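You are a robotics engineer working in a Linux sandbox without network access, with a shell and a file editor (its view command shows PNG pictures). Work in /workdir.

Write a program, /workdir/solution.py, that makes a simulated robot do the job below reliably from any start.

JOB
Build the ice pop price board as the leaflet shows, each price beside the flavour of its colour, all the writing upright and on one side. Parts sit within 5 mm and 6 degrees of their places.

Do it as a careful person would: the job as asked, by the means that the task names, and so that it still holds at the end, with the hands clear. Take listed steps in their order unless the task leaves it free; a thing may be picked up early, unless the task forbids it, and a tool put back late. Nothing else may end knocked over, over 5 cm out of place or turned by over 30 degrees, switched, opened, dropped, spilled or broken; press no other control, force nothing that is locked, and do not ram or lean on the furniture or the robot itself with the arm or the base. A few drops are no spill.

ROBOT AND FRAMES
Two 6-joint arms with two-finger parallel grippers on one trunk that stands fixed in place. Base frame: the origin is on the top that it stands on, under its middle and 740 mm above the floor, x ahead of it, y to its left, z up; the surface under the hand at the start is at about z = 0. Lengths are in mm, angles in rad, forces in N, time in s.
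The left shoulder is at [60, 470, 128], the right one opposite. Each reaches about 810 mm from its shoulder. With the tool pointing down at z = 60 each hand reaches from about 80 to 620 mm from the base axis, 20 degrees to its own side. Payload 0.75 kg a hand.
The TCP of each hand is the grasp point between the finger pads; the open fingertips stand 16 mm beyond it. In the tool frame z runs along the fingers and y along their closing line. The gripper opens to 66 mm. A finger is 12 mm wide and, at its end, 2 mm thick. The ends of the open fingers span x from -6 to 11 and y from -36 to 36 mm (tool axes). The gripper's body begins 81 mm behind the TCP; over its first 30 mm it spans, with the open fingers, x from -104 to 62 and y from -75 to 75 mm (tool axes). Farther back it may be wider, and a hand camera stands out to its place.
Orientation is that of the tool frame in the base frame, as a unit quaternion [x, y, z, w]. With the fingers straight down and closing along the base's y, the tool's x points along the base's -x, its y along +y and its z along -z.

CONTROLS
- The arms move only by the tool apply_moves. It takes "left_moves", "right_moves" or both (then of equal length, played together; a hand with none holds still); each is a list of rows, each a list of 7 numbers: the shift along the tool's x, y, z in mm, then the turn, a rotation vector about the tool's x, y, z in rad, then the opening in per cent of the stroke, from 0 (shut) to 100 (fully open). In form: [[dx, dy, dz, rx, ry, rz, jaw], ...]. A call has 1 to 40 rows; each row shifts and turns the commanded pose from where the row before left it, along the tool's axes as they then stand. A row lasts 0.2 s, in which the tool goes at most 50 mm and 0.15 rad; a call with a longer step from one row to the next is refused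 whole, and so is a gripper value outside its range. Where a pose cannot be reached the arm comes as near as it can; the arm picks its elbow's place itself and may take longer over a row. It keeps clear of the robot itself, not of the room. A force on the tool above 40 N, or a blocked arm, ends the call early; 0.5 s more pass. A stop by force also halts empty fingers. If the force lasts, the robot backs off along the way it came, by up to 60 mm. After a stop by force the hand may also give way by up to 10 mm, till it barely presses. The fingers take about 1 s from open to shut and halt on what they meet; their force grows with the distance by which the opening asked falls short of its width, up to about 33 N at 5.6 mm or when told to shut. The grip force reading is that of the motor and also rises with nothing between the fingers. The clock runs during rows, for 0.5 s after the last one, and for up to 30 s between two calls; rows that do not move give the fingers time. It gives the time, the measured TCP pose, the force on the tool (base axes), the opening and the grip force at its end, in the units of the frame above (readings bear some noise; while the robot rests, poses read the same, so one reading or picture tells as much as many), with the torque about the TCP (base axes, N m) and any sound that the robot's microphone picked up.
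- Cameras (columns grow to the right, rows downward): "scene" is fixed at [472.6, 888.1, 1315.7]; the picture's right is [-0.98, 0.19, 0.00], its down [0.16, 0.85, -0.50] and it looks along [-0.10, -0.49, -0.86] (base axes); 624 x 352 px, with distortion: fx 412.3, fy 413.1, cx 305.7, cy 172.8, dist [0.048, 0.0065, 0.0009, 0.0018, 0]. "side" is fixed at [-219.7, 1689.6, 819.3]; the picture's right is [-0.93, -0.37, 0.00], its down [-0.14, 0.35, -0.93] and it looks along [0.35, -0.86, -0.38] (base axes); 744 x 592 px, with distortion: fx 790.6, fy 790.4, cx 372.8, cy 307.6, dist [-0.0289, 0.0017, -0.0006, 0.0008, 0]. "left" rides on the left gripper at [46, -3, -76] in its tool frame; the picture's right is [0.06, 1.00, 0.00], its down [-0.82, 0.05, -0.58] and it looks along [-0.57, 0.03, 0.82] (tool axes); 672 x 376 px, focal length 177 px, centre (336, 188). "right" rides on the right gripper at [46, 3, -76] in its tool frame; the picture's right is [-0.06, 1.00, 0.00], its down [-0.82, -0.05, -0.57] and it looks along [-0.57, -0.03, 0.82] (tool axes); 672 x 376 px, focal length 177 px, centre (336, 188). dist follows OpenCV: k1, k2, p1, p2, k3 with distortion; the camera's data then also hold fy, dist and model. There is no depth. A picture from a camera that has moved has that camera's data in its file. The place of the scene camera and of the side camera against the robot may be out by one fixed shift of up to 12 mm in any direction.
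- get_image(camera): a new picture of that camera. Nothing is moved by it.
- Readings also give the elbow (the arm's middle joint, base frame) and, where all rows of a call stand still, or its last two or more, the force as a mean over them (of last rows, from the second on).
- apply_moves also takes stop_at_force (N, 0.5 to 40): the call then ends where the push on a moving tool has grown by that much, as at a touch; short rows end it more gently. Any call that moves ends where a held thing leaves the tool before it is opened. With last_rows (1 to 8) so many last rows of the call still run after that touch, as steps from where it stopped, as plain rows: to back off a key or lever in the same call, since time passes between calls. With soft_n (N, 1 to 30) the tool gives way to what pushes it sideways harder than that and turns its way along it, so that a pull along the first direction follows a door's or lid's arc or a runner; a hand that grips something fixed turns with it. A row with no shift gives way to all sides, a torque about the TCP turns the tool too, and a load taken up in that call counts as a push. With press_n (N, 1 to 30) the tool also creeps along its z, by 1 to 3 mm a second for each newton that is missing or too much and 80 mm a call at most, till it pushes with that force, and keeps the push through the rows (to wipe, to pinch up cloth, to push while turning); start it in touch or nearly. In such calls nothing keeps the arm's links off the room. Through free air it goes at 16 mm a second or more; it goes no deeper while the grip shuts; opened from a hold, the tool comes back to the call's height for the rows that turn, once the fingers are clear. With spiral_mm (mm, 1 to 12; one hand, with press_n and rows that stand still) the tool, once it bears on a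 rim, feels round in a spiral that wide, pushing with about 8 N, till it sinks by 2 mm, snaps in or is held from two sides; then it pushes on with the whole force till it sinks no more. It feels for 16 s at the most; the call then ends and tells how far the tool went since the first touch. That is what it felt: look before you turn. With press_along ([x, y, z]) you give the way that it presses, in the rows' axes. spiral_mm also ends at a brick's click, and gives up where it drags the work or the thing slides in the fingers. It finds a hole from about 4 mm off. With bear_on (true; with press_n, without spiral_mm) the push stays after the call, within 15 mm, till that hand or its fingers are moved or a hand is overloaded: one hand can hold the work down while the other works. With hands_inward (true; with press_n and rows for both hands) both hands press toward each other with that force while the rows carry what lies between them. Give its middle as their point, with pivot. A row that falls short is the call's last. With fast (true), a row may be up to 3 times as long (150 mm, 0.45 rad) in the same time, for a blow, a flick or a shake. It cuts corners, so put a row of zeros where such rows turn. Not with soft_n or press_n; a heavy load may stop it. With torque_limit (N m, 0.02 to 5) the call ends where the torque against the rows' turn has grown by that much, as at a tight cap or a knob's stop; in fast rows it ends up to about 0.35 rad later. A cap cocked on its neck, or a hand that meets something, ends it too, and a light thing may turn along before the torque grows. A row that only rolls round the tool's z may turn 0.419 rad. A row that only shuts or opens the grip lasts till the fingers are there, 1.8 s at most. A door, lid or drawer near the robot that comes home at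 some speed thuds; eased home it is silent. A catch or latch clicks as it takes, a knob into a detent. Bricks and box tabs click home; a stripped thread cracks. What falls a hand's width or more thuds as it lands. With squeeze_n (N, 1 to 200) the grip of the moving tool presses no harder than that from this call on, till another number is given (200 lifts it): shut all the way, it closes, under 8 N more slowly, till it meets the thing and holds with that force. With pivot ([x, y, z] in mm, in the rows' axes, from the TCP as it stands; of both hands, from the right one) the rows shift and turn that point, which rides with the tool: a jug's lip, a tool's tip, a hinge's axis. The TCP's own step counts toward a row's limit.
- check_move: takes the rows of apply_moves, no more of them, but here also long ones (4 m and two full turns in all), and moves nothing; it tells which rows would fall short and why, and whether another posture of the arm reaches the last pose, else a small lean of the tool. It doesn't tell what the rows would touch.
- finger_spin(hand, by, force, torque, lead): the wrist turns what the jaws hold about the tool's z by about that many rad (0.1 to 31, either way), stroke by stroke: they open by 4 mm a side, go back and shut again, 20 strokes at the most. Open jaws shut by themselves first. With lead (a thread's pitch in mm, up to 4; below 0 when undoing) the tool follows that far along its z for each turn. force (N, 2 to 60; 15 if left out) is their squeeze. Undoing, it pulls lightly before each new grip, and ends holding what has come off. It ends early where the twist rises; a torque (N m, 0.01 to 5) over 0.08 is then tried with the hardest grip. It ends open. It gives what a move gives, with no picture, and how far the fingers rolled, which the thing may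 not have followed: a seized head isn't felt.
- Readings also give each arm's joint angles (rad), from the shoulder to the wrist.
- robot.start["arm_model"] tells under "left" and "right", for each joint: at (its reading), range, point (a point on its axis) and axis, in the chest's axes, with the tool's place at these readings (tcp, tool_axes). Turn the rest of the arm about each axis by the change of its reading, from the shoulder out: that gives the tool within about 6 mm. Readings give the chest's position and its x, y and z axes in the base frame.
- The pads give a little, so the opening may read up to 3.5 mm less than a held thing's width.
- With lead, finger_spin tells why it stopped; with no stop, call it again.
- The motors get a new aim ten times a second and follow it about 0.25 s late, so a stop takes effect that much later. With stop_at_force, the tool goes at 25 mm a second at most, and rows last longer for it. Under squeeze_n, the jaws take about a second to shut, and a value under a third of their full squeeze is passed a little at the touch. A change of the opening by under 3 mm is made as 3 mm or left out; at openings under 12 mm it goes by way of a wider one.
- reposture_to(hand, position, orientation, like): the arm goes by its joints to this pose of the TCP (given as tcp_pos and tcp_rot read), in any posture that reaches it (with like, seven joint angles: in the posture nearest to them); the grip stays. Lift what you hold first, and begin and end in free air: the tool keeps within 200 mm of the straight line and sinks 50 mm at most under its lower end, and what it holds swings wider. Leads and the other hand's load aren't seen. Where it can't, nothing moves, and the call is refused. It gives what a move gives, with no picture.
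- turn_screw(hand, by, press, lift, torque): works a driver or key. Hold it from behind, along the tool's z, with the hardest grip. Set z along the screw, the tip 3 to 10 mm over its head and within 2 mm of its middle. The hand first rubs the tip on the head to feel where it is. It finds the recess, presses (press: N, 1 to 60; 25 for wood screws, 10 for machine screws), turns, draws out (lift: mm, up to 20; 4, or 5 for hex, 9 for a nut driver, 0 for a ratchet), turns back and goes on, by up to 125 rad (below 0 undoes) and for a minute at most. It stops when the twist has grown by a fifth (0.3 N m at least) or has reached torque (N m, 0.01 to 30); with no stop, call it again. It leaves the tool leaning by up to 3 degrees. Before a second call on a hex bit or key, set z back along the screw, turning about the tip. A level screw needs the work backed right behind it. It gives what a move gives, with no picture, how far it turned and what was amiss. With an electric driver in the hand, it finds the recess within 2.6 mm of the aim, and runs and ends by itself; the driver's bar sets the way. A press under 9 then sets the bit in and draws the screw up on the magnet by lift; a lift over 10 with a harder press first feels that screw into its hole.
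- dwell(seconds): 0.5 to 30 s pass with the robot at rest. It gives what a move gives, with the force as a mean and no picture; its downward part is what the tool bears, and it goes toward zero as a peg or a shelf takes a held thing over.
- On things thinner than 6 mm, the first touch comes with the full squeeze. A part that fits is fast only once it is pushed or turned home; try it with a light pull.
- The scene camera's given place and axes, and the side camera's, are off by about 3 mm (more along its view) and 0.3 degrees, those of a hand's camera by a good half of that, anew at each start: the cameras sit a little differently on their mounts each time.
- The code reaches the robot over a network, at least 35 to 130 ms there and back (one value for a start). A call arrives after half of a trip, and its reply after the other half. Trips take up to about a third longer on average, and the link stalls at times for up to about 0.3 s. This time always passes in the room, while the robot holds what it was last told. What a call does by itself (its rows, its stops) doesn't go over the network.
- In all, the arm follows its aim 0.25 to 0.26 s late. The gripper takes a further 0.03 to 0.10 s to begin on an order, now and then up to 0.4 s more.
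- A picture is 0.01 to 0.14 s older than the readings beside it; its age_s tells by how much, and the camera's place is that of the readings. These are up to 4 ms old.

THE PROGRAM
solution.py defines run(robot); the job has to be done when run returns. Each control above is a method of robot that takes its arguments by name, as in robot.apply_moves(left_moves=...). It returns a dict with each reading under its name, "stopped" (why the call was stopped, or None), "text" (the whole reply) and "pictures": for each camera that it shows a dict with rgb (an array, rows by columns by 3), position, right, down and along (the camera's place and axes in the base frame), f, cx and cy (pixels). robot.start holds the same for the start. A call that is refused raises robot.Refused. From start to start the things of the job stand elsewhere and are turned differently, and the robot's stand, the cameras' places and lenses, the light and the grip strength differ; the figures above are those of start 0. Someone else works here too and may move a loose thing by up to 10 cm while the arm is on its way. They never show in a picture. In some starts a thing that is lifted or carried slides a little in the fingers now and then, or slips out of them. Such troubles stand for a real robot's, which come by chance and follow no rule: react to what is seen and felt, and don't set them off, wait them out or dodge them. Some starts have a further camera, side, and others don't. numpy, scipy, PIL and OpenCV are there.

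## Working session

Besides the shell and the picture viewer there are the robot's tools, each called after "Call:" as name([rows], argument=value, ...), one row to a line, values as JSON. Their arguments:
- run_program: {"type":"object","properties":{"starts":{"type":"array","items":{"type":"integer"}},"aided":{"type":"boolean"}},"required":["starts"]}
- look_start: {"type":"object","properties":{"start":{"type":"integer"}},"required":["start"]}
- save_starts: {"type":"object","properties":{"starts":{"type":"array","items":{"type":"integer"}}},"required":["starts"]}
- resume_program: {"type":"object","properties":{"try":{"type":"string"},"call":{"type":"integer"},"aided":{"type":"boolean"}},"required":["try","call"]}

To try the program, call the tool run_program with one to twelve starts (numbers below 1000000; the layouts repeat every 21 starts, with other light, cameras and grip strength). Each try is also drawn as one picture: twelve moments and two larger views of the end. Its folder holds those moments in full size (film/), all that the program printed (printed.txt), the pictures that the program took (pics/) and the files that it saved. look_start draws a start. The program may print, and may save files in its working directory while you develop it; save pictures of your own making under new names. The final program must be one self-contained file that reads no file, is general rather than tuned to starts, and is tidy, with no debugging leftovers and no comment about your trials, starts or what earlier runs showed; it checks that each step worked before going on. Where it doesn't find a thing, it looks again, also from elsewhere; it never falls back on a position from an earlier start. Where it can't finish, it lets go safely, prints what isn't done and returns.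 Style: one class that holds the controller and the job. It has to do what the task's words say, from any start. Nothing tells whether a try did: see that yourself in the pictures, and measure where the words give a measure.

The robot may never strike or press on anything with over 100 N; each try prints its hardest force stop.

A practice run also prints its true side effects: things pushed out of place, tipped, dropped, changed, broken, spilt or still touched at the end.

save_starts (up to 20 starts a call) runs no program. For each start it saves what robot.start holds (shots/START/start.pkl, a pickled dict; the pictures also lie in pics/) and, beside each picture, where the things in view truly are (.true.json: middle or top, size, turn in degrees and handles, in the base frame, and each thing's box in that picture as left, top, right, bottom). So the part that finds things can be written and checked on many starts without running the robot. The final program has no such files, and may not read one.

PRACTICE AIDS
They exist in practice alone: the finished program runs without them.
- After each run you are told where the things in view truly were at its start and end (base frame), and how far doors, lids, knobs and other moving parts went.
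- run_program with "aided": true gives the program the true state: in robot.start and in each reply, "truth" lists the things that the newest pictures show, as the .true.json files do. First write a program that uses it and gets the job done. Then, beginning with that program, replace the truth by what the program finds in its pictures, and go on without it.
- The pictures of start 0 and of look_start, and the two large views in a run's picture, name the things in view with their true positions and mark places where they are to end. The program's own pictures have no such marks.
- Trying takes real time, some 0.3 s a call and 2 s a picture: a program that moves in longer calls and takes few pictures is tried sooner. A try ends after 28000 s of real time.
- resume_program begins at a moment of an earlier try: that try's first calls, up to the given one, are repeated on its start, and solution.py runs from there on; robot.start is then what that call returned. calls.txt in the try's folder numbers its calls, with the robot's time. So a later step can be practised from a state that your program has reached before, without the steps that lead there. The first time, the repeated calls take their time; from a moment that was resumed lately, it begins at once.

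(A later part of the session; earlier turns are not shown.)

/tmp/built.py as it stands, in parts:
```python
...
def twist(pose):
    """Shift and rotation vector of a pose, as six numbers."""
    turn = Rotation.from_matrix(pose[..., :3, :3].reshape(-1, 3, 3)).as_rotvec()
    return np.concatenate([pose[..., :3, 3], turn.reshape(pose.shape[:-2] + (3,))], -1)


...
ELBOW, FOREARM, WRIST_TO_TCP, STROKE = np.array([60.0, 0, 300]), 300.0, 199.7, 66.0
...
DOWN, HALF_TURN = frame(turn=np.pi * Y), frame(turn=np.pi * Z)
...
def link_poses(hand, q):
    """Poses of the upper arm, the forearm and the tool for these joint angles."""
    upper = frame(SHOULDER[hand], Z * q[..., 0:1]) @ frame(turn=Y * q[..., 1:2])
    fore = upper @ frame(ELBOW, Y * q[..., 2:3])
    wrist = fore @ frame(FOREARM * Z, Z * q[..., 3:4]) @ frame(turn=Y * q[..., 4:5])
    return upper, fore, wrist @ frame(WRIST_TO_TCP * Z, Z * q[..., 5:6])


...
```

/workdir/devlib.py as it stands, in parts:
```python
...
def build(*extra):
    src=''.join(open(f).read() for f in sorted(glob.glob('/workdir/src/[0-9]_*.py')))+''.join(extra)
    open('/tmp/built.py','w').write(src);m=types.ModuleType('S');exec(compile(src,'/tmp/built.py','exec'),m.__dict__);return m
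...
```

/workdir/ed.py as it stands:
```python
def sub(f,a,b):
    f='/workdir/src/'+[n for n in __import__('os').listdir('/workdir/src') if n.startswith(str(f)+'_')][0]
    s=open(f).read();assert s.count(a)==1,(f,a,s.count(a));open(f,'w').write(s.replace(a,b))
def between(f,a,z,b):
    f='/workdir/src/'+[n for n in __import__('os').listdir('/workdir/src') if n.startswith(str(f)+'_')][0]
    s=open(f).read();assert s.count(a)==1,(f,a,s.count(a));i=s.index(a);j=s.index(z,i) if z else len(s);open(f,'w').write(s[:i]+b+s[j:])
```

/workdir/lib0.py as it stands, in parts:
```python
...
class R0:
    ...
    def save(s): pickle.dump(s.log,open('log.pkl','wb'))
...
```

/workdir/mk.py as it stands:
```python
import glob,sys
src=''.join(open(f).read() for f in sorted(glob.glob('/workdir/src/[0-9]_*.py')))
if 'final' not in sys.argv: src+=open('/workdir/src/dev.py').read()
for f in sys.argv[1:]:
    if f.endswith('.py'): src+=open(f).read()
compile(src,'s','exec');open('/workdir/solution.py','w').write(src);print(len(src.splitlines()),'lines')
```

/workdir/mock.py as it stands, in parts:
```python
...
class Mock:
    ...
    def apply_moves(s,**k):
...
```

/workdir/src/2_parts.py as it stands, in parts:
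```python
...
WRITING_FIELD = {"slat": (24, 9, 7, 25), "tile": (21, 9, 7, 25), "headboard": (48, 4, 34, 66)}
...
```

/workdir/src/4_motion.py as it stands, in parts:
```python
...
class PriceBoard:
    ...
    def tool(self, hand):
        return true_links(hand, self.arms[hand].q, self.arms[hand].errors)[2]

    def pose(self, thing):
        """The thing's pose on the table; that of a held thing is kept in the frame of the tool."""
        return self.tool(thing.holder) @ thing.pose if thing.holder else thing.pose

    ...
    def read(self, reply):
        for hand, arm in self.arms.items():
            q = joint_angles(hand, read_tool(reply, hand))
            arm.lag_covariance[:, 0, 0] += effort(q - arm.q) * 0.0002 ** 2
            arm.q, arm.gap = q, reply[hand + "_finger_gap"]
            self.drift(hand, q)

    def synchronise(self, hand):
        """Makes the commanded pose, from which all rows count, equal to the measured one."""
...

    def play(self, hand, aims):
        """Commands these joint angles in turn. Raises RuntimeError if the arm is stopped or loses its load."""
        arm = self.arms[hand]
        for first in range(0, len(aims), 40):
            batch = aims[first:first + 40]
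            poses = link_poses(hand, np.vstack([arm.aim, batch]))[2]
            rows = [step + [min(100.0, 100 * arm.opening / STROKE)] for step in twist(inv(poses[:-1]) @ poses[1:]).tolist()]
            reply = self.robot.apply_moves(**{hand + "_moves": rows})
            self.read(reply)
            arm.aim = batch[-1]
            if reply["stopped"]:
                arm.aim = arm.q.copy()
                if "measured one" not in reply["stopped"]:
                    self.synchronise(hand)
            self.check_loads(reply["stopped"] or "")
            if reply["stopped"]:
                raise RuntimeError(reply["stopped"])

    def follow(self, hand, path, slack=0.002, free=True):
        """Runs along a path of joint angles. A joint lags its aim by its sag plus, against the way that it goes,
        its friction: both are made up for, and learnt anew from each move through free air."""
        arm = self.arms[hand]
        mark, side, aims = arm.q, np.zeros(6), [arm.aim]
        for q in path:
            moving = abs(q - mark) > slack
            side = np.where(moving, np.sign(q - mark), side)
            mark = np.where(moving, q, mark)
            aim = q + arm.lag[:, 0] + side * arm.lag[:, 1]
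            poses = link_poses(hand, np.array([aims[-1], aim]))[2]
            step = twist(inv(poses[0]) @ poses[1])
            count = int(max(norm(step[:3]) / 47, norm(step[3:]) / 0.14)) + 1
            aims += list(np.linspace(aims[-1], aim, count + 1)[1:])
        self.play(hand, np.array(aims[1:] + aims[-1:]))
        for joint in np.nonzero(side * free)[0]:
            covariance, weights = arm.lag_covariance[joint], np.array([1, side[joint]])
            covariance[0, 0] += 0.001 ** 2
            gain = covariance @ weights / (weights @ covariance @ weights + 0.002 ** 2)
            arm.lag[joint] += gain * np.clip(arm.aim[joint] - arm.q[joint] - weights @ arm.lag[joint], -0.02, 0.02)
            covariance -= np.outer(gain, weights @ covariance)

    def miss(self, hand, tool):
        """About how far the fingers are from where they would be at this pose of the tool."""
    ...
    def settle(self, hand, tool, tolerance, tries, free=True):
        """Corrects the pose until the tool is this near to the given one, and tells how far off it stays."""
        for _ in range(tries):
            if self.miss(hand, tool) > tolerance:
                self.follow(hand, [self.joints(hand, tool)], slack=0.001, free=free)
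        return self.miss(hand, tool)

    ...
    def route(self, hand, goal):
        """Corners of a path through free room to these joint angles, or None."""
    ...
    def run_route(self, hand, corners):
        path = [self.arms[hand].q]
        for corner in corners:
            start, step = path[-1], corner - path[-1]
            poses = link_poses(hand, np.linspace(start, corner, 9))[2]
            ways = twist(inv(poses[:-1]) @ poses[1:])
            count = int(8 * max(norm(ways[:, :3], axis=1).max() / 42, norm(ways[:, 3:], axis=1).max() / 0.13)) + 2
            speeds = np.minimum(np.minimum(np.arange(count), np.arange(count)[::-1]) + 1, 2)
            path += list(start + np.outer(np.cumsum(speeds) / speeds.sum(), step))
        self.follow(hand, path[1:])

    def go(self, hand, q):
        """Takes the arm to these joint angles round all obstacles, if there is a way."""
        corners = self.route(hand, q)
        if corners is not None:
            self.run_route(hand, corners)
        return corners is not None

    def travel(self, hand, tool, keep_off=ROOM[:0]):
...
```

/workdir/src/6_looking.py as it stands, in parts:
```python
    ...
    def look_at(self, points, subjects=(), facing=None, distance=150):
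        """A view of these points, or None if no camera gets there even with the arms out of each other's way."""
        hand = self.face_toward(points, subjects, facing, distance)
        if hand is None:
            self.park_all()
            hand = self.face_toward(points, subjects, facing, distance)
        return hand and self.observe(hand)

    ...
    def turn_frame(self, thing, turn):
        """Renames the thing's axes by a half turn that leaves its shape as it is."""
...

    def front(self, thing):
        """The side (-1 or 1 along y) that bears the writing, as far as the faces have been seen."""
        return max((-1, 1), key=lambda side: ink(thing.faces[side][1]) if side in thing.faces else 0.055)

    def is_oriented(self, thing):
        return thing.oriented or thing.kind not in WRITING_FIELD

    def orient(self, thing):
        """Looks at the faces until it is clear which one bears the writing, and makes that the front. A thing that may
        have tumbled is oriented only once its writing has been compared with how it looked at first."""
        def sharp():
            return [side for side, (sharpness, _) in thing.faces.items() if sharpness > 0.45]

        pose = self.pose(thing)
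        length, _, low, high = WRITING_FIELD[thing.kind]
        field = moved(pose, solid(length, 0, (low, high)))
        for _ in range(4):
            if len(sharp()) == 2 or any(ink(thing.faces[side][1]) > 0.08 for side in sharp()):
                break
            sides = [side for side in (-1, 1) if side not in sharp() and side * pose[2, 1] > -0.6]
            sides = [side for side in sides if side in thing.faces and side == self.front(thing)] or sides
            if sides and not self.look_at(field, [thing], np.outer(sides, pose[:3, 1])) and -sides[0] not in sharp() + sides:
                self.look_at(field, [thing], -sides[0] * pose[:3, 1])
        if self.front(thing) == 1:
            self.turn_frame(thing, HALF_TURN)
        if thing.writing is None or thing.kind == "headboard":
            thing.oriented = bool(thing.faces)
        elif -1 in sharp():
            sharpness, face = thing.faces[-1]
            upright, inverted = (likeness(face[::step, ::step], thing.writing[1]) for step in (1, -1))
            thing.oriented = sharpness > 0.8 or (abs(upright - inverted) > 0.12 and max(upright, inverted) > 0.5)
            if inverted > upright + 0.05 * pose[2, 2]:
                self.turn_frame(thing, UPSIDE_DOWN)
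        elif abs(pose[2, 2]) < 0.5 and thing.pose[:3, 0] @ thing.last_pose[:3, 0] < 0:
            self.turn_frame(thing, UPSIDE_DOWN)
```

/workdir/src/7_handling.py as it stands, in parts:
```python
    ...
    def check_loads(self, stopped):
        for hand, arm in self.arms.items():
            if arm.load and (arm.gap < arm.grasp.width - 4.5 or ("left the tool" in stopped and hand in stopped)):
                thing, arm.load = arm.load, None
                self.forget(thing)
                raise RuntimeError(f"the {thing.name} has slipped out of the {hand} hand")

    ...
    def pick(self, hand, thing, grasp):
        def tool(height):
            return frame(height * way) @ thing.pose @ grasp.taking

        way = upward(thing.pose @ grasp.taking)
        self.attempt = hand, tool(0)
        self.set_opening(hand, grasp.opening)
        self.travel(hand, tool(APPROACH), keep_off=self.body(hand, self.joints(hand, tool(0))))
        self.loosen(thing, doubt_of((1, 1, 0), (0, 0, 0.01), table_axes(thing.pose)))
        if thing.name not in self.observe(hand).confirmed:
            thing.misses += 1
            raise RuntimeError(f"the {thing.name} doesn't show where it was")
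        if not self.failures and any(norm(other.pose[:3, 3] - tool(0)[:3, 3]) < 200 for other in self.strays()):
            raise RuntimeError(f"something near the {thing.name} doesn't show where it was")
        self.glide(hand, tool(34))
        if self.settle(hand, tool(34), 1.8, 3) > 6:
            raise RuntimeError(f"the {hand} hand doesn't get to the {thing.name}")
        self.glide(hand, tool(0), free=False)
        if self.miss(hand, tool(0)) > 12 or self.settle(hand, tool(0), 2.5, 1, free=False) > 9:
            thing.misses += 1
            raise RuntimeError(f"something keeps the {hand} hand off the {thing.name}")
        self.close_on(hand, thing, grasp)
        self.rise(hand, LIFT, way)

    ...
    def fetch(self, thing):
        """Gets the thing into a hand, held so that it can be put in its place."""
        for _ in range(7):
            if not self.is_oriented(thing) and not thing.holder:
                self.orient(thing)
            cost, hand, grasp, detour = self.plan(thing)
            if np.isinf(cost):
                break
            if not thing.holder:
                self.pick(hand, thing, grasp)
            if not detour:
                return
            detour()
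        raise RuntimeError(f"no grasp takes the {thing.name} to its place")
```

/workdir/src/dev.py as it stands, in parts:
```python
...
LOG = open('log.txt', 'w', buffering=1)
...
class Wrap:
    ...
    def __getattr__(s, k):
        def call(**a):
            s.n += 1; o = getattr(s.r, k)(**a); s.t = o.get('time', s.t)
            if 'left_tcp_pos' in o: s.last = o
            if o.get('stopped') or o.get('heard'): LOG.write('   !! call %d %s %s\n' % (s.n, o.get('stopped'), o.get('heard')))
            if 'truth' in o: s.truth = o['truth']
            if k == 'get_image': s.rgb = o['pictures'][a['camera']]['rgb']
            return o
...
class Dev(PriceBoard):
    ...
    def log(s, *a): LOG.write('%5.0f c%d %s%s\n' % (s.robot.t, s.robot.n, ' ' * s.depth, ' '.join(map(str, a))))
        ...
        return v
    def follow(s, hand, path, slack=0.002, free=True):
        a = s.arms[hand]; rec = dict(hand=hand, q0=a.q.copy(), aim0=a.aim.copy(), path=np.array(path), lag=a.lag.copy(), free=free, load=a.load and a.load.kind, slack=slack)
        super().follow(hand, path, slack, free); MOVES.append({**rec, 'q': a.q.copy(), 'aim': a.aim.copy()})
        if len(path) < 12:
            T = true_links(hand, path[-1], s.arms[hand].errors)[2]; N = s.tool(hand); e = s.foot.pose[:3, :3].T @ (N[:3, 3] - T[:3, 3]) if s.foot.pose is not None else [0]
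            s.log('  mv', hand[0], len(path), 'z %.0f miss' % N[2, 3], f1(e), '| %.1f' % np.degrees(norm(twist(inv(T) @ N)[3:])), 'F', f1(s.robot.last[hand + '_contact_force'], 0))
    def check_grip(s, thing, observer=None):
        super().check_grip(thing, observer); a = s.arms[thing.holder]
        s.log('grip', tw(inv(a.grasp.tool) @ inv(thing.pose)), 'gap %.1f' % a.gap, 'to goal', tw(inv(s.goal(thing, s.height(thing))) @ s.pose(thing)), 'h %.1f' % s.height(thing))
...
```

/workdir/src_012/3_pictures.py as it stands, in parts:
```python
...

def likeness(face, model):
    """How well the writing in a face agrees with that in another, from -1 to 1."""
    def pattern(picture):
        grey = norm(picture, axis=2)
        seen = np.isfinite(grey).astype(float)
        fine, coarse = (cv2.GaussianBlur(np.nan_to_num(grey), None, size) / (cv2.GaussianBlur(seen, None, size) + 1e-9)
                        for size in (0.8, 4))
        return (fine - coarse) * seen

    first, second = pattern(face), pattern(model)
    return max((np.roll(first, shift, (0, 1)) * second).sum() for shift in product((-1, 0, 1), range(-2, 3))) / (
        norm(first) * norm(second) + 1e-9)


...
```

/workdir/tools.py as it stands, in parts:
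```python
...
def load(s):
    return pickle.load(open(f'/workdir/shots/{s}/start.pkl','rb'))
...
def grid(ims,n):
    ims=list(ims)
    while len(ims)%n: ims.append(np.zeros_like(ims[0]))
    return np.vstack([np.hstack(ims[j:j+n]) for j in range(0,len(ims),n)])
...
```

```bash
cd /workdir; for s in 23 24 25 27 28 29; do echo $s; grep ' faces ' runs/013_start$s/log.txt | sed -E 's/^ *[0-9]+ c[0-9]+ +faces //; s/True None//' | tr '\n' ' '; echo; grep -E 'TROUBLE|!!|END' runs/013_start$s/log.txt | cut -c1-150; done
cat > f1.py <<'EOF'
import sys,pickle,glob
from devlib import *
rows=[]
for run in sys.argv[1:]:
    fs=sorted(glob.glob(f'runs/{run}/s[0-9]*.pkl'))
    for f in fs:
        D=pickle.load(open(f,'rb'))['state']
        if all(t['oriented'] for t in D['things'] if t['kind'] in('slat','tile','headboard')):break
    for side in(-1,1):
        row=[]
        for t in D['things']:
            if t['kind'] in('slat','tile','headboard'):
                im=np.zeros((16,40,3)) if side not in t['faces'] else np.nan_to_num(t['faces'][side][1],nan=.5)
                row.append(cv2.copyMakeBorder(cv2.resize((im*255).clip(0,255).astype(np.uint8),None,fx=3,fy=3,interpolation=cv2.INTER_CUBIC),1,1+6*(side>0),1,1,0,value=(255,255,255)))
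        rows.append(np.hstack(row))
save('g',np.vstack(rows))
EOF
python f1.py 013_start2{3,4,5,7,8,9}
```

```text
23
green slat {1: (0.84, 0.044), -1: (0.66, 0.279)}  green tile {-1: (0.86, 0.32)}  brown slat {-1: (0.68, 0.28)}  brown tile {-1: (0.8, 0.386)}  yellow slat {-1: (1.06, 0.561), 1: (1.18, 0.014)}  yellow tile {-1: (0.6, 0.294)}  pink slat {-1: (0.78, 0.27)}  pink tile {1: (1.09, 0.023)}  white slat {-1: (0.71, 0.404), 1: (0.4, 0.027)}  white tile {-1: (0.72, 0.281), 1: (1.16, 0.025)}  headboard {-1: (1.07, 0.396)}  
   !! call 219 None thud
   !! call 245 None thud
  909 c508 END cpu 108 pics 174
24
green slat {1: (1.17, 0.058), -1: (0.8, 0.391)}  green tile {1: (0.75, 0.044), -1: (0.76, 0.324)}  brown slat {-1: (0.6, 0.457)}  brown tile {-1: (1.18, 0.101)}  yellow slat {-1: (0.86, 0.594)}  yellow tile {1: (0.82, 0.027), -1: (0.92, 0.359)}  pink slat {-1: (0.83, 0.312)}  pink tile {1: (0.8, 0.032), -1: (0.88, 0.221)}  white slat {-1: (1.06, 0.478)}  white tile {-1: (0.99, 0.39), 1: (0.59, 0.042)}  headboard {1: (1.19, 0.039), -1: (0.48, 0.372)}  
   !! call 201 None thud
   !! call 231 None thud
   !! call 259 None thud
 1044 c583 END cpu 142 pics 173
25
green slat {-1: (0.54, 0.245)}  green tile {1: (1.1, 0.031), -1: (0.91, 0.314)}  brown slat {-1: (0.83, 0.36)}  brown tile {-1: (0.92, 0.468)}  yellow slat {1: (0.5, 0.016), -1: (1.18, 0.571)}  yellow tile {1: (0.79, 0.015)}  pink slat {1: (1.2, 0.021), -1: (0.35, 0.118)}  pink tile {-1: (1.14, 0.27)}  white slat {-1: (1.01, 0.594), 1: (0.47, 0.015)}  white tile {1: (1.09, 0.029), -1: (0.98, 0.461)}  headboard {-1: (0.6, 0.511), 1: (0.58, 0.017)}  
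   !! call 227 None thud
   !! call 276 None thud
  606 c313   TROUBLE something keeps the right hand off the brown tile
 1083 c604 END cpu 131 pics 194
27
green slat {1: (1.1, 0.065), -1: (1.0, 0.383)}  green tile {1: (0.95, 0.036), -1: (0.93, 0.368)}  brown slat {-1: (1.02, 0.093)}  brown tile {1: (0.6, 0.032), -1: (0.8, 0.458)}  yellow slat {-1: (0.74, 0.57)}  yellow tile {-1: (0.51, 0.375)}  pink slat {-1: (0.92, 0.201), 1: (0.54, 0.039)}  pink tile {1: (0.95, 0.016), -1: (0.63, 0.248)}  white slat {1: (1.3, 0.023), -1: (0.52, 0.398)}  white tile {-1: (0.97, 0.425)}  headboard {1: (1.0, 0.02), -1: (1.33, 0.501)}  
   !! call 234 None thud
  963 c525 END cpu 111 pics 166
28
green slat {-1: (0.6, 0.399)}  green tile {1: (0.59, 0.027), -1: (0.33, 0.175)}  brown slat {-1: (0.98, 0.504)}  brown tile {-1: (0.93, 0.334)}  yellow slat {1: (1.11, 0.043), -1: (0.61, 0.487)}  yellow tile {} False None pink slat {-1: (0.87, 0.3)}  pink tile {-1: (0.75, 0.183)}  white slat {-1: (0.69, 0.609)}  white tile {1: (0.44, 0.016), -1: (0.81, 0.428)}  headboard {1: (0.35, 0.021), -1: (1.25, 0.399)}  yellow tile {1: (0.94, 0.014), -1: (0.56, 0.303)}  
   !! call 224 None thud
   !! call 254 None thud
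 1083 c572 END cpu 141 pics 182
29
green slat {1: (1.1, 0.049), -1: (0.57, 0.297)}  green tile {1: (0.47, 0.044), -1: (0.99, 0.346)}  brown slat {-1: (1.19, 0.388)}  brown tile {-1: (0.8, 0.419)}  yellow slat {-1: (0.52, 0.138)}  yellow tile {1: (1.17, 0.036), -1: (1.04, 0.384)}  pink slat {1: (0.47, 0.032), -1: (1.09, 0.204)}  pink tile {} False None white slat {-1: (1.26, 0.443)}  white tile {1: (0.97, 0.024), -1: (1.03, 0.401)}  headboard {-1: (0.47, 0.373)}  pink tile {-1: (0.77, 0.22)}  
   !! call 256 None thud
  925 c523 END cpu 110 pics 170
```

View /workdir/v/g.png

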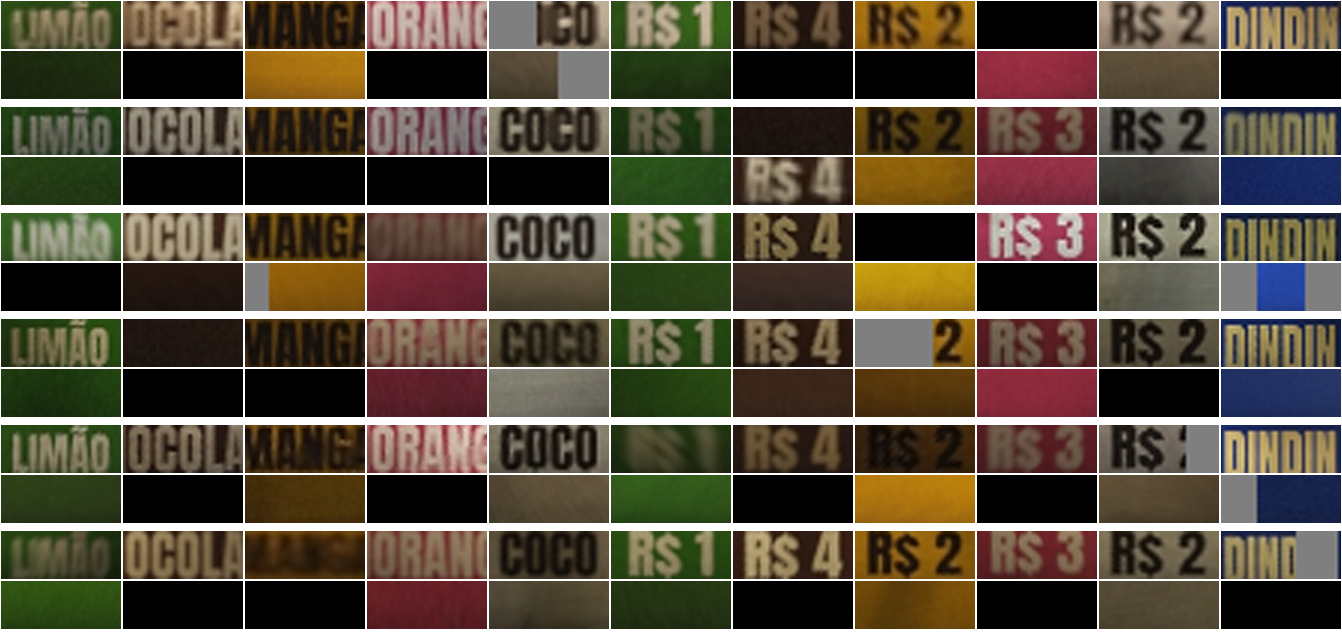

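```bash
cd /workdir; cat > f2.py <<'EOF'
import sys,pickle,glob
from devlib import *
S=build();seen={}
for run in sorted(glob.glob('runs/01[3-9]_*'))+sorted(glob.glob('runs/0[2-9]?_*')):
    for f in sorted(glob.glob(run+'/s[0-9]*.pkl'))[:120:2]:
        for t in pickle.load(open(f,'rb'))['state']['things']:
            for side,(sh,face) in t['faces'].items(): seen[(run[5:],t['name'],round(float(sh),4))]=face
pickle.dump(seen,open('faces2.pkl','wb'));print(len(seen))
EOF
cat > f3.py <<'EOF'
import pickle
from devlib import *
S=build();seen=pickle.load(open('faces2.pkl','rb'));norm=S.norm
def ink(face):
    smooth=cv2.GaussianBlur(np.nan_to_num(face),(0,0),.8,sigmaY=2.5)/cv2.GaussianBlur(np.isfinite(face)*1.,(0,0),.8,sigmaY=2.5).clip(1e-6)+0*face
    return np.nanmean(norm(smooth[:,2:]-smooth[:,:-2],axis=2))/(np.nanmean(norm(face,axis=2))+.1)
L=sorted((ink(f),S.ink(f),k) for k,f in seen.items())
v=np.array([l[0] for l in L]);print(np.histogram(v,[0,.005,.01,.015,.02,.025,.03,.04,.05,.06,.08,.1,.15,1])[0])
sel=[l for l in L if .014<l[0]<.09][:60];ims=[]
for a,b,k in sel:
    im=cv2.resize((np.nan_to_num(seen[k],nan=.5)*255).clip(0,255).astype(np.uint8),None,fx=3,fy=3,interpolation=cv2.INTER_CUBIC)
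    im=cv2.copyMakeBorder(im,14,1,1,1,0,value=(255,255,255));cv2.putText(im,'%.3f %.3f s%.2f'%(a,b,k[2]),(1,11),0,.38,(0,0,0));ims.append(im)
save('g',grid(ims,10))
EOF
export OMP_NUM_THREADS=1 OPENBLAS_NUM_THREADS=1; python f2.py; python f3.py
```

```text
169
[ 2 35 14 12  2  1  0  2  1  3  3 29 65]
```

View /workdir/v/g.png

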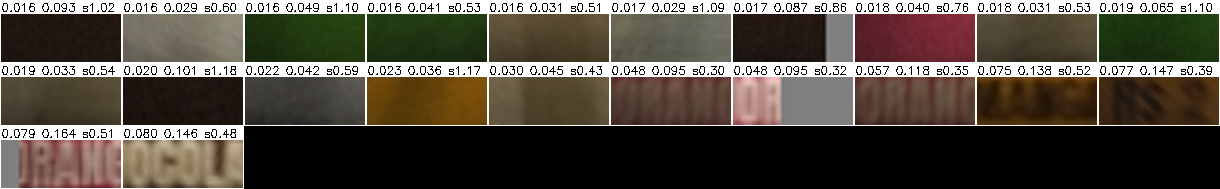

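```bash
cd /workdir; cat > e6.py <<'EOF'
from ed import *
between(3,'def likeness(face, model):','def likeness_end' if 0 else None,'''def smoothed(picture, across, down):
    """The picture blurred, with NaN where it was."""
    seen = np.isfinite(picture).astype(float)
    total, weight = (cv2.GaussianBlur(layer, None, across, sigmaY=down) for layer in (np.nan_to_num(picture), seen))
    return total / (weight + 1e-9) + 0 * picture


def likeness(face, model):
    """How well the writing in a face agrees with that in another, from -1 to 1."""
    first, second = (np.nan_to_num(smoothed(grey, 0.8, 0.8) - smoothed(grey, 4, 4)) for grey in (norm(face, axis=2), norm(model, axis=2)))
    return max((np.roll(first, shift, (0, 1)) * second).sum() for shift in product((-1, 0, 1), range(-2, 3))) / (
        norm(first) * norm(second) + 1e-9)


def ink(face):
    """How strongly upright strokes show in the face: below 0.03 in a blank one."""
    strokes = smoothed(face, 0.8, 2.5)
    return np.nanmean(norm(strokes[:, 2:] - strokes[:, :-2], axis=2)) / (np.nanmean(norm(face, axis=2)) + 0.1)


''')
between(6,'    def front(self, thing):','    def is_oriented','''    def inks(self, thing):
        """For each side (-1 or 1 along y) how much it shows of writing; a middling value if it hasn't been seen."""
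        return {side: ink(thing.faces[side][1]) if side in thing.faces else 0.04 for side in (-1, 1)}

''')
between(6,'        for _ in range(4):\n            if len(sharp()) == 2','        elif -1 in sharp():','''        for _ in range(4):
            inks = self.inks(thing)
            if len(sharp()) == 2 or any(inks[side] > 0.1 for side in sharp()):
                break
            sides = [side for side in (-1, 1) if side not in sharp() and side * pose[2, 1] > -0.6]
            sides = [side for side in sides if inks[side] > 0.045] or sides
            if sides and not self.look_at(field, [thing], np.outer(sides, pose[:3, 1])) and -sides[0] not in sharp() + sides:
                self.look_at(field, [thing], -sides[0] * pose[:3, 1])
        inks = self.inks(thing)
        if inks[1] > inks[-1]:
            self.turn_frame(thing, HALF_TURN)
        if thing.writing is None or thing.kind == "headboard":
            thing.oriented = max(inks.values()) > 1.6 * min(inks.values())
''')
sub(6,'''        elif -1 in sharp():
''','''        elif -1 in sharp() and max(inks.values()) > 0.045:
''')
sub(7,'if not self.is_oriented(thing) and not thing.holder:','if thing.kind in WRITING_FIELD and not thing.holder:')
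EOF
python e6.py; python mk.py; awk '$1>=590 && $1<=640' runs/013_start25/log.txt | cut -c1-170; for s in 23 24 25 27 28 29; do grep -B3 -E 'thud' runs/013_start$s/log.txt | grep -E 'LET_GO|mv' | awk '{printf "%s ", ($3=="mv")?$7:$4" "$5}'; grep ' plan ' runs/013_start$s/log.txt | awk '{printf "%s%s ", $4, ($6=="None")?"":"*"}'; echo; done
```

```text
1898 lines
  592 c307  pic 111 left ok 7 bad
  592 c307  SEAT brown slat -0.2 -0.4 -1.4 | 0.8 0.0 -0.1
  592 c307 INSTALL brown tile
  592 c307  SEAT brown tile 338.6 -7.1 -72.1 | 0.0 -0.0 -168.0
  592 c307  plan 10.0 right None cpu 3
  592 c307  PICK right brown tile -11.0 0.0 29.0 | -179.3 -0.0 15.7 lean 0 open 27
  602 c310   pic 112 right ok 2 bad
  604 c311     mv r 2 z 64 miss -1.3 1.7 0.9 | 0.4 F 0 1 2
  605 c312     mv r 1 z 63 miss -0.1 -0.0 0.5 | 0.4 F 1 2 -0
  606 c313     mv r 3 z 42 miss 0.7 0.8 12.9 | 0.3 F 0 1 1
  606 c313   TROUBLE something keeps the right hand off the brown tile
  606 c313  WITHDRAW
  607 c314     mv r 3 z 85 miss 1.1 0.2 12.9 | 0.6 F 0 -1 -2
  607 c314  LOCATE brown tile
  617 c317   pic 113 right ok 1 bad
  617 c317  SEAT brown tile 337.8 -6.6 -72.1 | 0.0 -0.1 -168.2
  617 c317  plan 11.1 right None cpu 3
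  617 c317  PICK right brown tile 11.0 0.0 29.0 | 0.0 180.0 0.0 lean 0 open 34
  626 c320   pic 114 right ok 2 bad foot:0.60/39/1
  627 c321     mv r 3 z 64 miss 5.3 -4.4 1.1 | 1.6 F -1 -0 2
  628 c322     mv r 1 z 63 miss 3.0 -1.5 0.2 | 0.8 F -1 -2 0
  629 c323     mv r 1 z 63 miss 2.3 -0.7 -0.2 | 0.6 F -1 -2 -1
  630 c324     mv r 1 z 63 miss 1.2 -0.9 -0.5 | 0.5 F 0 -2 -1
  632 c325     mv r 3 z 30 miss 2.3 -1.9 1.2 | 0.1 F -0 1 2
  633 c326     mv r 1 z 29 miss 1.7 -0.7 -0.0 | 0.2 F -1 -1 -1
  636 c328     mv r 8 z 127 miss -2.8 1.0 -2.2 | 0.3 F -0 -1 -2
  636 c328  INSERT brown tile
201 green slat 181 green tile 1.1 2.6 2.8 1.6 3.1 1.1 3.0 3.2 3.1 1.1 3.3 1.1 1.5 2.2 
189 green slat 194 green tile 189 brown slat 0.3 1.1 4.2 5.0 8.1 8.1 10.7* 4.6 1.2 13.2* 3.1 7.1* 1.1 3.1 7.1* 1.1 4.8 6.5* 0.7 
189 green slat 187 green tile 1.1 2.6 3.0 1.2 3.9 1.0 10.0 11.1 1.0 13.7* 2.5 1.0 4.4 1.1 1.1 7.4 
178 green tile 1.6 2.6 2.8 2.0 1.8 2.6 14.8* 1.8 2.6 1.8 7.5* 1.5 1.5 2.3 1.0 0.5 
182 green slat 199 green tile 1.1 2.6 2.6 3.6 6.1 3.9 14.7* 2.7 7.7* 1.1 7.4 3.5 8.5 2.1 7.1* 1.1 1.0 
189 green tile 2.0 2.6 3.5 2.4 1.8 2.0 1.8 4.5 2.0 1.5 15.7* 1.5 1.5 1.0 15.3 
```

```bash
cd /workdir; ls runs/013_start25 | grep -v -E '^[osr][0-9]'; sed -n 311,318p runs/013_start25/calls.txt | cut -c1-200; python - <<'EOF'
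import pickle,numpy as np
from devlib import *
S=build()
M=[m for m in pickle.load(open('runs/013_start25/moves.pkl','rb')) if m['hand']=='right']
z=[S.link_poses('right',m['q'])[2][:3,3] for m in M]
i=[k for k,m in enumerate(M) if abs(m['aim']-m['q']).max()>.028]
print(i)
k=[k for k in range(len(M)) if 36<z[k][2]<50 and z[k][0]<220][0]
for m in M[k-3:k+22]:
    A,Q=S.link_poses('right',m['aim'])[2],S.link_poses('right',m['q'])[2]
    print(len(m['path']),Q[:3,3].round(),'aim-q',((m['aim']-m['q'])*1000).round(),'lag',(m['lag'][:,0]*1000).round(),(A[:3,3]-Q[:3,3]).round(1),m['q'].round(2))
EOF
```

```text
calls.txt
film
film.png
log.txt
moves.pkl
pics
printed.txt
solution.py
311 603.6 s apply_moves
312 604.6 s apply_moves
313 605.8 s apply_moves
314 607.1 s apply_moves
315 616.1 s apply_moves
316 617.2 s apply_moves
317 617.3 s get_image
318 621.5 s apply_moves
[37, 38, 39, 42, 51, 52, 53, 67, 68, 69, 70, 71, 78, 79, 80, 81, 82, 83, 84, 85, 86, 87, 88, 89, 90, 91, 92, 93, 94, 95, 96, 97, 98, 100, 101, 102, 103, 104, 105, 107, 109, 110, 111, 113, 114, 115, 116, 117, 118, 119, 120, 121, 122, 123, 124, 125, 126, 127, 128, 129, 130, 131, 132, 133, 134, 135, 136, 137, 138, 139, 140, 141, 142, 143, 144, 145, 146, 147, 148, 149, 150, 151, 152, 153, 154, 155, 156, 157, 158, 159, 160, 161, 162, 163, 164, 165, 166, 167, 168, 169, 170, 171, 172, 173, 174, 175, 176, 177, 178, 179, 180, 181, 182, 183, 184, 185, 186, 187, 188, 189, 190, 191, 192, 193]
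24 [ 180. -372.   86.] aim-q [-19. -11.  -9.   4.  14.  -7.] lag [ -6. -22. -10.   5.  -2.  -9.] [ 1.7 -1.5  4.2] [ 0.83 -0.51  2.55 -0.12  1.21  2.45]
2 [ 185. -373.   61.] aim-q [-17.  -3.  -4.   4.  10. -10.] lag [-13.  -7. -15.   2.  11. -13.] [ 1.  -2.1  1.5] [ 0.82 -0.42  2.59 -0.14  1.1   2.46]
1 [ 183. -374.   61.] aim-q [-10. -15.  -3.   4.  10. -12.] lag [-12.  -8. -12.   5.  12. -15.] [ 0.5 -0.9  3. ] [ 0.81 -0.42  2.59 -0.13  1.1   2.45]
3 [ 183. -375.   39.] aim-q [ -8.  38.  20.  -3. -61.   9.] lag [-12.  -9. -11.   4.  10. -11.] [  0.8  -0.1 -11.3] [ 0.81 -0.36  2.63 -0.15  1.    2.47]
3 [ 183. -376.   82.] aim-q [-12.  13.  12.   5. -52. -15.] lag [-12.  -9. -11.   4.  10. -11.] [ 3.8  3.5 -6.4] [ 0.81 -0.47  2.54 -0.13  1.21  2.45]
42 [ 190. -390.   96.] aim-q [-10.  28.   5.   1. -38. -10.] lag [-12.  -9. -11.   4.  10. -11.] [ 3.9  0.3 -9.4] [ 0.44 -0.1   2.3   0.09  1.58 -2.72]
17 [ 182. -351.   91.] aim-q [  2.  22.  31.   8. -57.   2.] lag [-5. 10.  7.  3. -9. -5.] [ -1.1   1.4 -12.1] [ 0.78 -0.53  2.53 -0.01  1.15 -0.79]
3 [ 178. -352.   61.] aim-q [ -6.  29.  27.   8. -62.  -9.] lag [ -4.  16.  21.   5. -26.  -4.] [  0.    0.6 -11.5] [ 0.79 -0.46  2.61 -0.01  1.02 -0.78]
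1 [ 182. -350.   60.] aim-q [-11.  30.  12.   4. -55. -10.] lag [ -8.  21.  20.   6. -38.  -4.] [ 4.1  2.4 -8. ] [ 0.78 -0.46  2.61 -0.01  1.   -0.79]
1 [ 183. -350.   59.] aim-q [ -1.  28.  11.   6. -57.  -6.] lag [ -7.  22.  19.   6. -45.  -4.] [ 3.   4.3 -7.6] [ 0.78 -0.46  2.61 -0.01  0.99 -0.79]
1 [ 183. -349.   59.] aim-q [-10.  21.  11.  12. -57. -16.] lag [ -7.  22.  19.   7. -49.  -4.] [ 4.   4.2 -6.3] [ 0.79 -0.46  2.61 -0.01  0.99 -0.78]
3 [ 181. -350.   27.] aim-q [-15.  44.  19.  10. -63. -18.] lag [ -7.  22.  19.   8. -52.  -7.] [  0.9  -0.6 -11.4] [ 0.79 -0.37  2.68 -0.01  0.82 -0.78]
1 [ 183. -350.   26.] aim-q [-12.  33.   8.  10. -58. -15.] lag [ -7.  22.  19.   8. -52.  -7.] [ 3.9  3.  -7.2] [ 0.78 -0.36  2.68 -0.01  0.81 -0.79]
8 [ 185. -346.  124.] aim-q [ -9.  -1.  15.   7. -39.  -6.] lag [ -7.  22.  19.   8. -52.  -7.] [ 2.6  2.2 -4. ] [ 0.78 -0.57  2.44 -0.    1.26 -0.8 ]
29 [274. -34. 251.] aim-q [ -3. -37.  66.   2. -56.   3.] lag [ -7.  22.  19.   8. -52.  -7.] [ 0.8 -1.1 -0.8] [ 1.12  0.53  0.72 -0.    1.9   2.89]
2 [274. -39. 240.] aim-q [-16. -38.  71.   2. -48.   3.] lag [ -9.   4.  37.   5. -58.  -3.] [ 4.6 -7.  -2.7] [ 1.11  0.46  0.88 -0.01  1.79  2.9 ]
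1 [272. -46. 243.] aim-q [ -2. -27.  52.  -1. -51.   3.] lag [-10.  -9.  50.   4. -50.  -3.] [ 1.2 -0.2 -2.3] [ 1.11  0.47  0.85 -0.02  1.85  2.9 ]
1 [272. -46. 240.] aim-q [ -3. -34.  61.   4. -48.  -3.] lag [ -9. -15.  55.   3. -51.  -3.] [-0.3 -2.3 -2. ] [ 1.12  0.47  0.86 -0.02  1.84  2.9 ]
1 [271. -47. 240.] aim-q [ -8. -38.  51.   9. -47.  -3.] lag [ -8. -21.  54.   4. -49.  -3.] [ 1.3 -2.5  2.9] [ 1.12  0.47  0.86 -0.02  1.85  2.9 ]
1 [270. -46. 244.] aim-q [ -8. -41.  56.   3. -53.  -3.] lag [ -8. -25.  54.   5. -49.  -3.] [ 2.4 -2.9  3.1] [ 1.12  0.47  0.85 -0.02  1.85  2.9 ]
1 [272. -46. 242.] aim-q [ -8. -47.  70.   4. -52.  -3.] lag [ -8. -29.  58.   3. -49.  -3.] [ 1.  -5.2  1.8] [ 1.12  0.47  0.86 -0.02  1.85  2.9 ]
4 [270. -48. 208.] aim-q [ -8. -43.  51.   3. -42.  -1.] lag [ -8. -34.  60.   5. -49.  -3.] [ 1.4 -4.9  5.3] [ 1.12  0.43  1.03 -0.02  1.71  2.9 ]
2 [269. -49. 176.] aim-q [ -9. -37.  43.   1. -43.   3.] lag [ -8. -34.  60.   5. -49.  -3.] [ 2.5 -3.5  4.2] [ 1.12  0.42  1.15 -0.02  1.61  2.9 ]
6 [269. -48. 257.] aim-q [ -8. -38.  69.   4. -58.  -6.] lag [ -8. -34.  60.   5. -49.  -3.] [ 2.4 -2.4 -1.8] [ 1.12  0.5   0.76 -0.02  1.93  2.89]
41 [322. -94. 125.] aim-q [ -3.   8.  17.  15.  -9. -22.] lag [ -8. -34.  60.   5. -49.  -3.] [-0.5 -0.3 -5.7] [ 0.57  0.52  1.56  1.06  1.53 -2.21]
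```

```bash
cd /workdir; cp solution.py /tmp/keep.py; cat > solution.py <<'EOF'
def run(robot):
    print(robot.start['right_tcp_pos'])
    rows=[[0,0,12,0,0,0,41]]*3+[[0,0,0,0,0,0,41]]
    print(robot.check_move(right_moves=rows))
    r=robot.apply_moves(right_moves=rows);print({k:v for k,v in r.items() if k not in('pictures','text') and 'left' not in k and 'chest' not in k});print([l for l in r['text'].split('\n') if not l.startswith(('left','right','chest'))])
    r=robot.apply_moves(right_moves=[[0,0,-12,0,0,0,41]]*3+[[0,0,0,0,0,0,41]]);print(r['right_tcp_pos'],[l for l in r['text'].split('\n') if not l.startswith(('left','right','chest'))])
EOF
```

```text
(no output)
```

Call:
resume_program(try="013_start25", call=312)

```text
start 25: the program ran to its end; ended at 607 s after 3 calls; force stops 0; side effects: none; picture: runs/014_start25/film.png
truly, at the start (base frame, mm): price board foot middle [297.0, 47.0, 20.0], turned -105.0 degrees; grooved post middle [488.0, 96.0, 110.0], turned -90.0 degrees; grooved post middle [488.0, 26.0, 110.0], turned -90.0 degrees; grooved post middle [488.0, -44.0, 110.0], turned -90.0 degrees; coconut slat middle [342.0, 348.0, 16.0], turned -80.0 degrees; white price tile middle [264.0, -242.0, 16.0], turned -13.0 degrees; strawberry slat middle [549.0, 256.0, 16.0], turned 98.0 degrees; pink price tile middle [72.0, -154.0, 16.0], turned -94.0 degrees; mango slat middle [142.0, 269.0, 16.0], turned -3.0 degrees; yellow price tile middle [597.0, -83.0, 16.0], turned 86.0 degrees; chocolate slat middle [442.0, 382.0, 16.0], turned -87.0 degrees; brown price tile middle [184.0, -361.0, 16.0], turned 87.0 degrees; lime slat middle [262.0, 376.0, 16.0], turned -89.0 degrees; green price tile middle [145.0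, 123.0, 16.0], turned -102.0 degrees; headboard middle [554.0, -305.0, 39.0], turned 60.0 degrees; post block middle [488.0, 26.0, 19.0], turned -90.0 degrees
truly, at the end (base frame, mm): price board foot middle [297.0, 47.0, 20.0], turned -105.0 degrees; grooved post middle [286.0, 3.0, 113.0], turned -104.0 degrees; grooved post middle [330.0, 174.0, 113.0], turned -104.0 degrees; grooved post middle [264.0, -79.0, 113.0], turned -104.0 degrees; coconut slat middle [342.0, 348.0, 16.0], turned -80.0 degrees; white price tile middle [264.0, -242.0, 16.0], turned -13.0 degrees; strawberry slat middle [549.0, 256.0, 16.0], turned 98.0 degrees; pink price tile middle [72.0, -154.0, 16.0], turned -94.0 degrees; mango slat middle [142.0, 269.0, 16.0], turned -3.0 degrees; yellow price tile middle [597.0, -83.0, 16.0], turned 86.0 degrees; chocolate slat middle [307.0, 88.0, 88.0], turned -104.0 degrees; brown price tile middle [184.0, -361.0, 16.0], turned 87.0 degrees; lime slat middle [308.0, 90.0, 56.0], turned -104.0 degrees; green price tile middle [274.0, -39.0, 56.0], turned -105.0 degrees; headboard middle [554.0, -305.0, 39.0], turned 60.0 degrees; post block middle [488.0, 26.0, 19.0], turned -90.0 degrees
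[182.8, -374.2, 60.4]
{'stopped': None, 'text': "right hand would fall short: row 2, 3 (row 2: the arm would meet the robot's body; short by 9.0 mm and 0.0 rad; no clear posture reaches the last pose from here; it does with the tool turned by [0.0, 0.262, -0.052] rad about the base axes)", 'right hand would fall short': "row 2, 3 (row 2: the arm would meet the robot's body; short by 9.0 mm and 0.0 rad; no clear posture reaches the last pose from here; it does with the tool turned by [0.0, 0.262, -0.052] rad about the base axes)", 'pictures': {}}
{'stopped': None, 'time': 605.6, 'right_tcp_pos': [183.1, -375.9, 46.0], 'right_tcp_rot': [0.702, 0.707, -0.059, 0.061], 'right_contact_force': [-0.3, 0.7, 2.2], 'right_torque': [0.0, 0.03, -0.03], 'right_finger_gap': 26.9, 'right_gripper_force': 0.1, 'right_joint angles': [0.805, -0.391, 0.0, 2.627, -0.138, 1.03, 2.447], 'right_elbow': [18.9, -513.1, 428.2], 'right hand out of reach, approached as far as the arm can': "row 2 (row 2: the arm would meet the robot's body; short by 8.0 mm and 0.0 rad)", "right joints allow a turn about the tool's z of": [0.524, 0.0]}
['time: 605.6']
[181.0, -375.3, 76.8] ['time: 607.0']
```

```bash
cd /workdir; cat > m1.py <<'EOF'
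import pickle,glob,sys,numpy as np
for d in sorted(glob.glob('runs/'+sys.argv[1]+'*/moves.pkl')):
    M=pickle.load(open(d,'rb'));out=[]
    for h in('left','right'):
        m=[x for x in M if x['hand']==h];L=np.array([abs(x['lag'][:,0]).max() for x in m]);out.append('%s %d moves, lag max %.0f at %d, end %.0f'%(h[0],len(m),L.max()*1000,L.argmax(),L[-10:].mean()*1000))
    print(d[5:-10],*out,sep=' | ')
EOF
python m1.py 01
```

```text
012_start13 | l 236 moves, lag max 39 at 200, end 20 | r 276 moves, lag max 24 at 218, end 13
012_start2 | l 306 moves, lag max 28 at 22, end 10 | r 166 moves, lag max 26 at 96, end 17
013_start23 | l 127 moves, lag max 25 at 88, end 11 | r 146 moves, lag max 23 at 117, end 17
013_start24 | l 136 moves, lag max 39 at 51, end 20 | r 205 moves, lag max 40 at 60, end 20
013_start25 | l 149 moves, lag max 26 at 43, end 13 | r 194 moves, lag max 63 at 186, end 61
013_start27 | l 115 moves, lag max 33 at 110, end 22 | r 183 moves, lag max 30 at 178, end 23
013_start28 | l 171 moves, lag max 32 at 126, end 16 | r 150 moves, lag max 31 at 139, end 31
013_start29 | l 124 moves, lag max 27 at 66, end 12 | r 166 moves, lag max 29 at 26, end 22
```

```bash
cd /workdir; cat > e7.py <<'EOF'
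from ed import *
between(4,'    def play(self, hand, aims):','    def follow(','''    def play(self, hand, aims):
        """Commands these joint angles in turn, and tells whether the robot let the arm follow them all. Raises
        RuntimeError if the arm is stopped or loses its load."""
        arm = self.arms[hand]
        for first in range(0, len(aims), 40):
            batch = aims[first:first + 40]
            poses = link_poses(hand, np.vstack([arm.aim, batch]))[2]
            rows = [step + [min(100.0, 100 * arm.opening / STROKE)] for step in twist(inv(poses[:-1]) @ poses[1:]).tolist()]
            reply = self.robot.apply_moves(**{hand + "_moves": rows})
            self.read(reply)
            stopped, short = reply["stopped"] or "", "out of reach" in reply["text"]
            arm.aim = arm.q.copy() if stopped else batch[-1]
            if (stopped or short) and "measured one" not in stopped:
                self.synchronise(hand)
            self.check_loads(stopped)
            if stopped:
                raise RuntimeError(stopped)
            if short:
                return False
        return True

''')
sub(4,'''        self.play(hand, np.array(aims[1:] + aims[-1:]))
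''','''        if not self.play(hand, np.array(aims[1:] + aims[-1:])):
            return False
''')
sub(4,'''            covariance -= np.outer(gain, weights @ covariance)
''','''            covariance -= np.outer(gain, weights @ covariance)
        return True
''')
sub(4,'''        self.follow(hand, path[1:])

    def go(self, hand, q):
        """Takes the arm to these joint angles round all obstacles, if there is a way."""
        corners = self.route(hand, q)
        if corners is not None:
            self.run_route(hand, corners)
        return corners is not None
''','''        return self.follow(hand, path[1:])

    def go(self, hand, q):
        """Takes the arm to these joint angles round all obstacles, if there is a way."""
        for _ in range(2):
            corners = self.route(hand, q)
            if corners is None or self.run_route(hand, corners):
                return corners is not None
        return False
''')
sub(7,'self.settle(hand, tool(0), 2.5, 1, free=False) > 9','self.settle(hand, tool(0), 2.5, 1, free=False) > 7')
s=open('src/dev.py').read()
s=s.replace("super().follow(hand, path, slack, free); MOVES","ok = super().follow(hand, path, slack, free); MOVES").replace("""_contact_force'], 0))
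""","""_contact_force'], 0))
        return ok
""").replace("            if 'truth' in o:","            for key in o:\n                if 'reach' in key or 'short' in key: LOG.write('   !! call %d %s %s\\n' % (s.n, key[:24], o[key]))\n            if 'truth' in o:")
open('src/dev.py','w').write(s)
EOF
python e7.py; python mk.py; cat > sm.py <<'EOF'
# summary of runs
import sys,glob,re
for d in sorted(glob.glob('runs/'+sys.argv[1]+'_*'),key=lambda d:int(d.split('start')[1])):
    L=open(d+'/log.txt').read().splitlines();out=[];last=None
    for l in L:
        m=re.search(r'(TROUBLE|SEEK|FOUND|HAND_OVER|PUT_ASIDE|END) ?(.*)',l)
        if m:
            t=l.split()[0]+' '+m[1][0]+':'+m[2][:60 if m[1]=='TROUBLE' else 22]
            if t!=last: out.append(t)
            last=t
        elif '!!' in l and 'thud' not in l: out.append(l.strip()[3:120])
    print(d[5:],*out,sep=' | ')
EOF
```

```text
1907 lines
```

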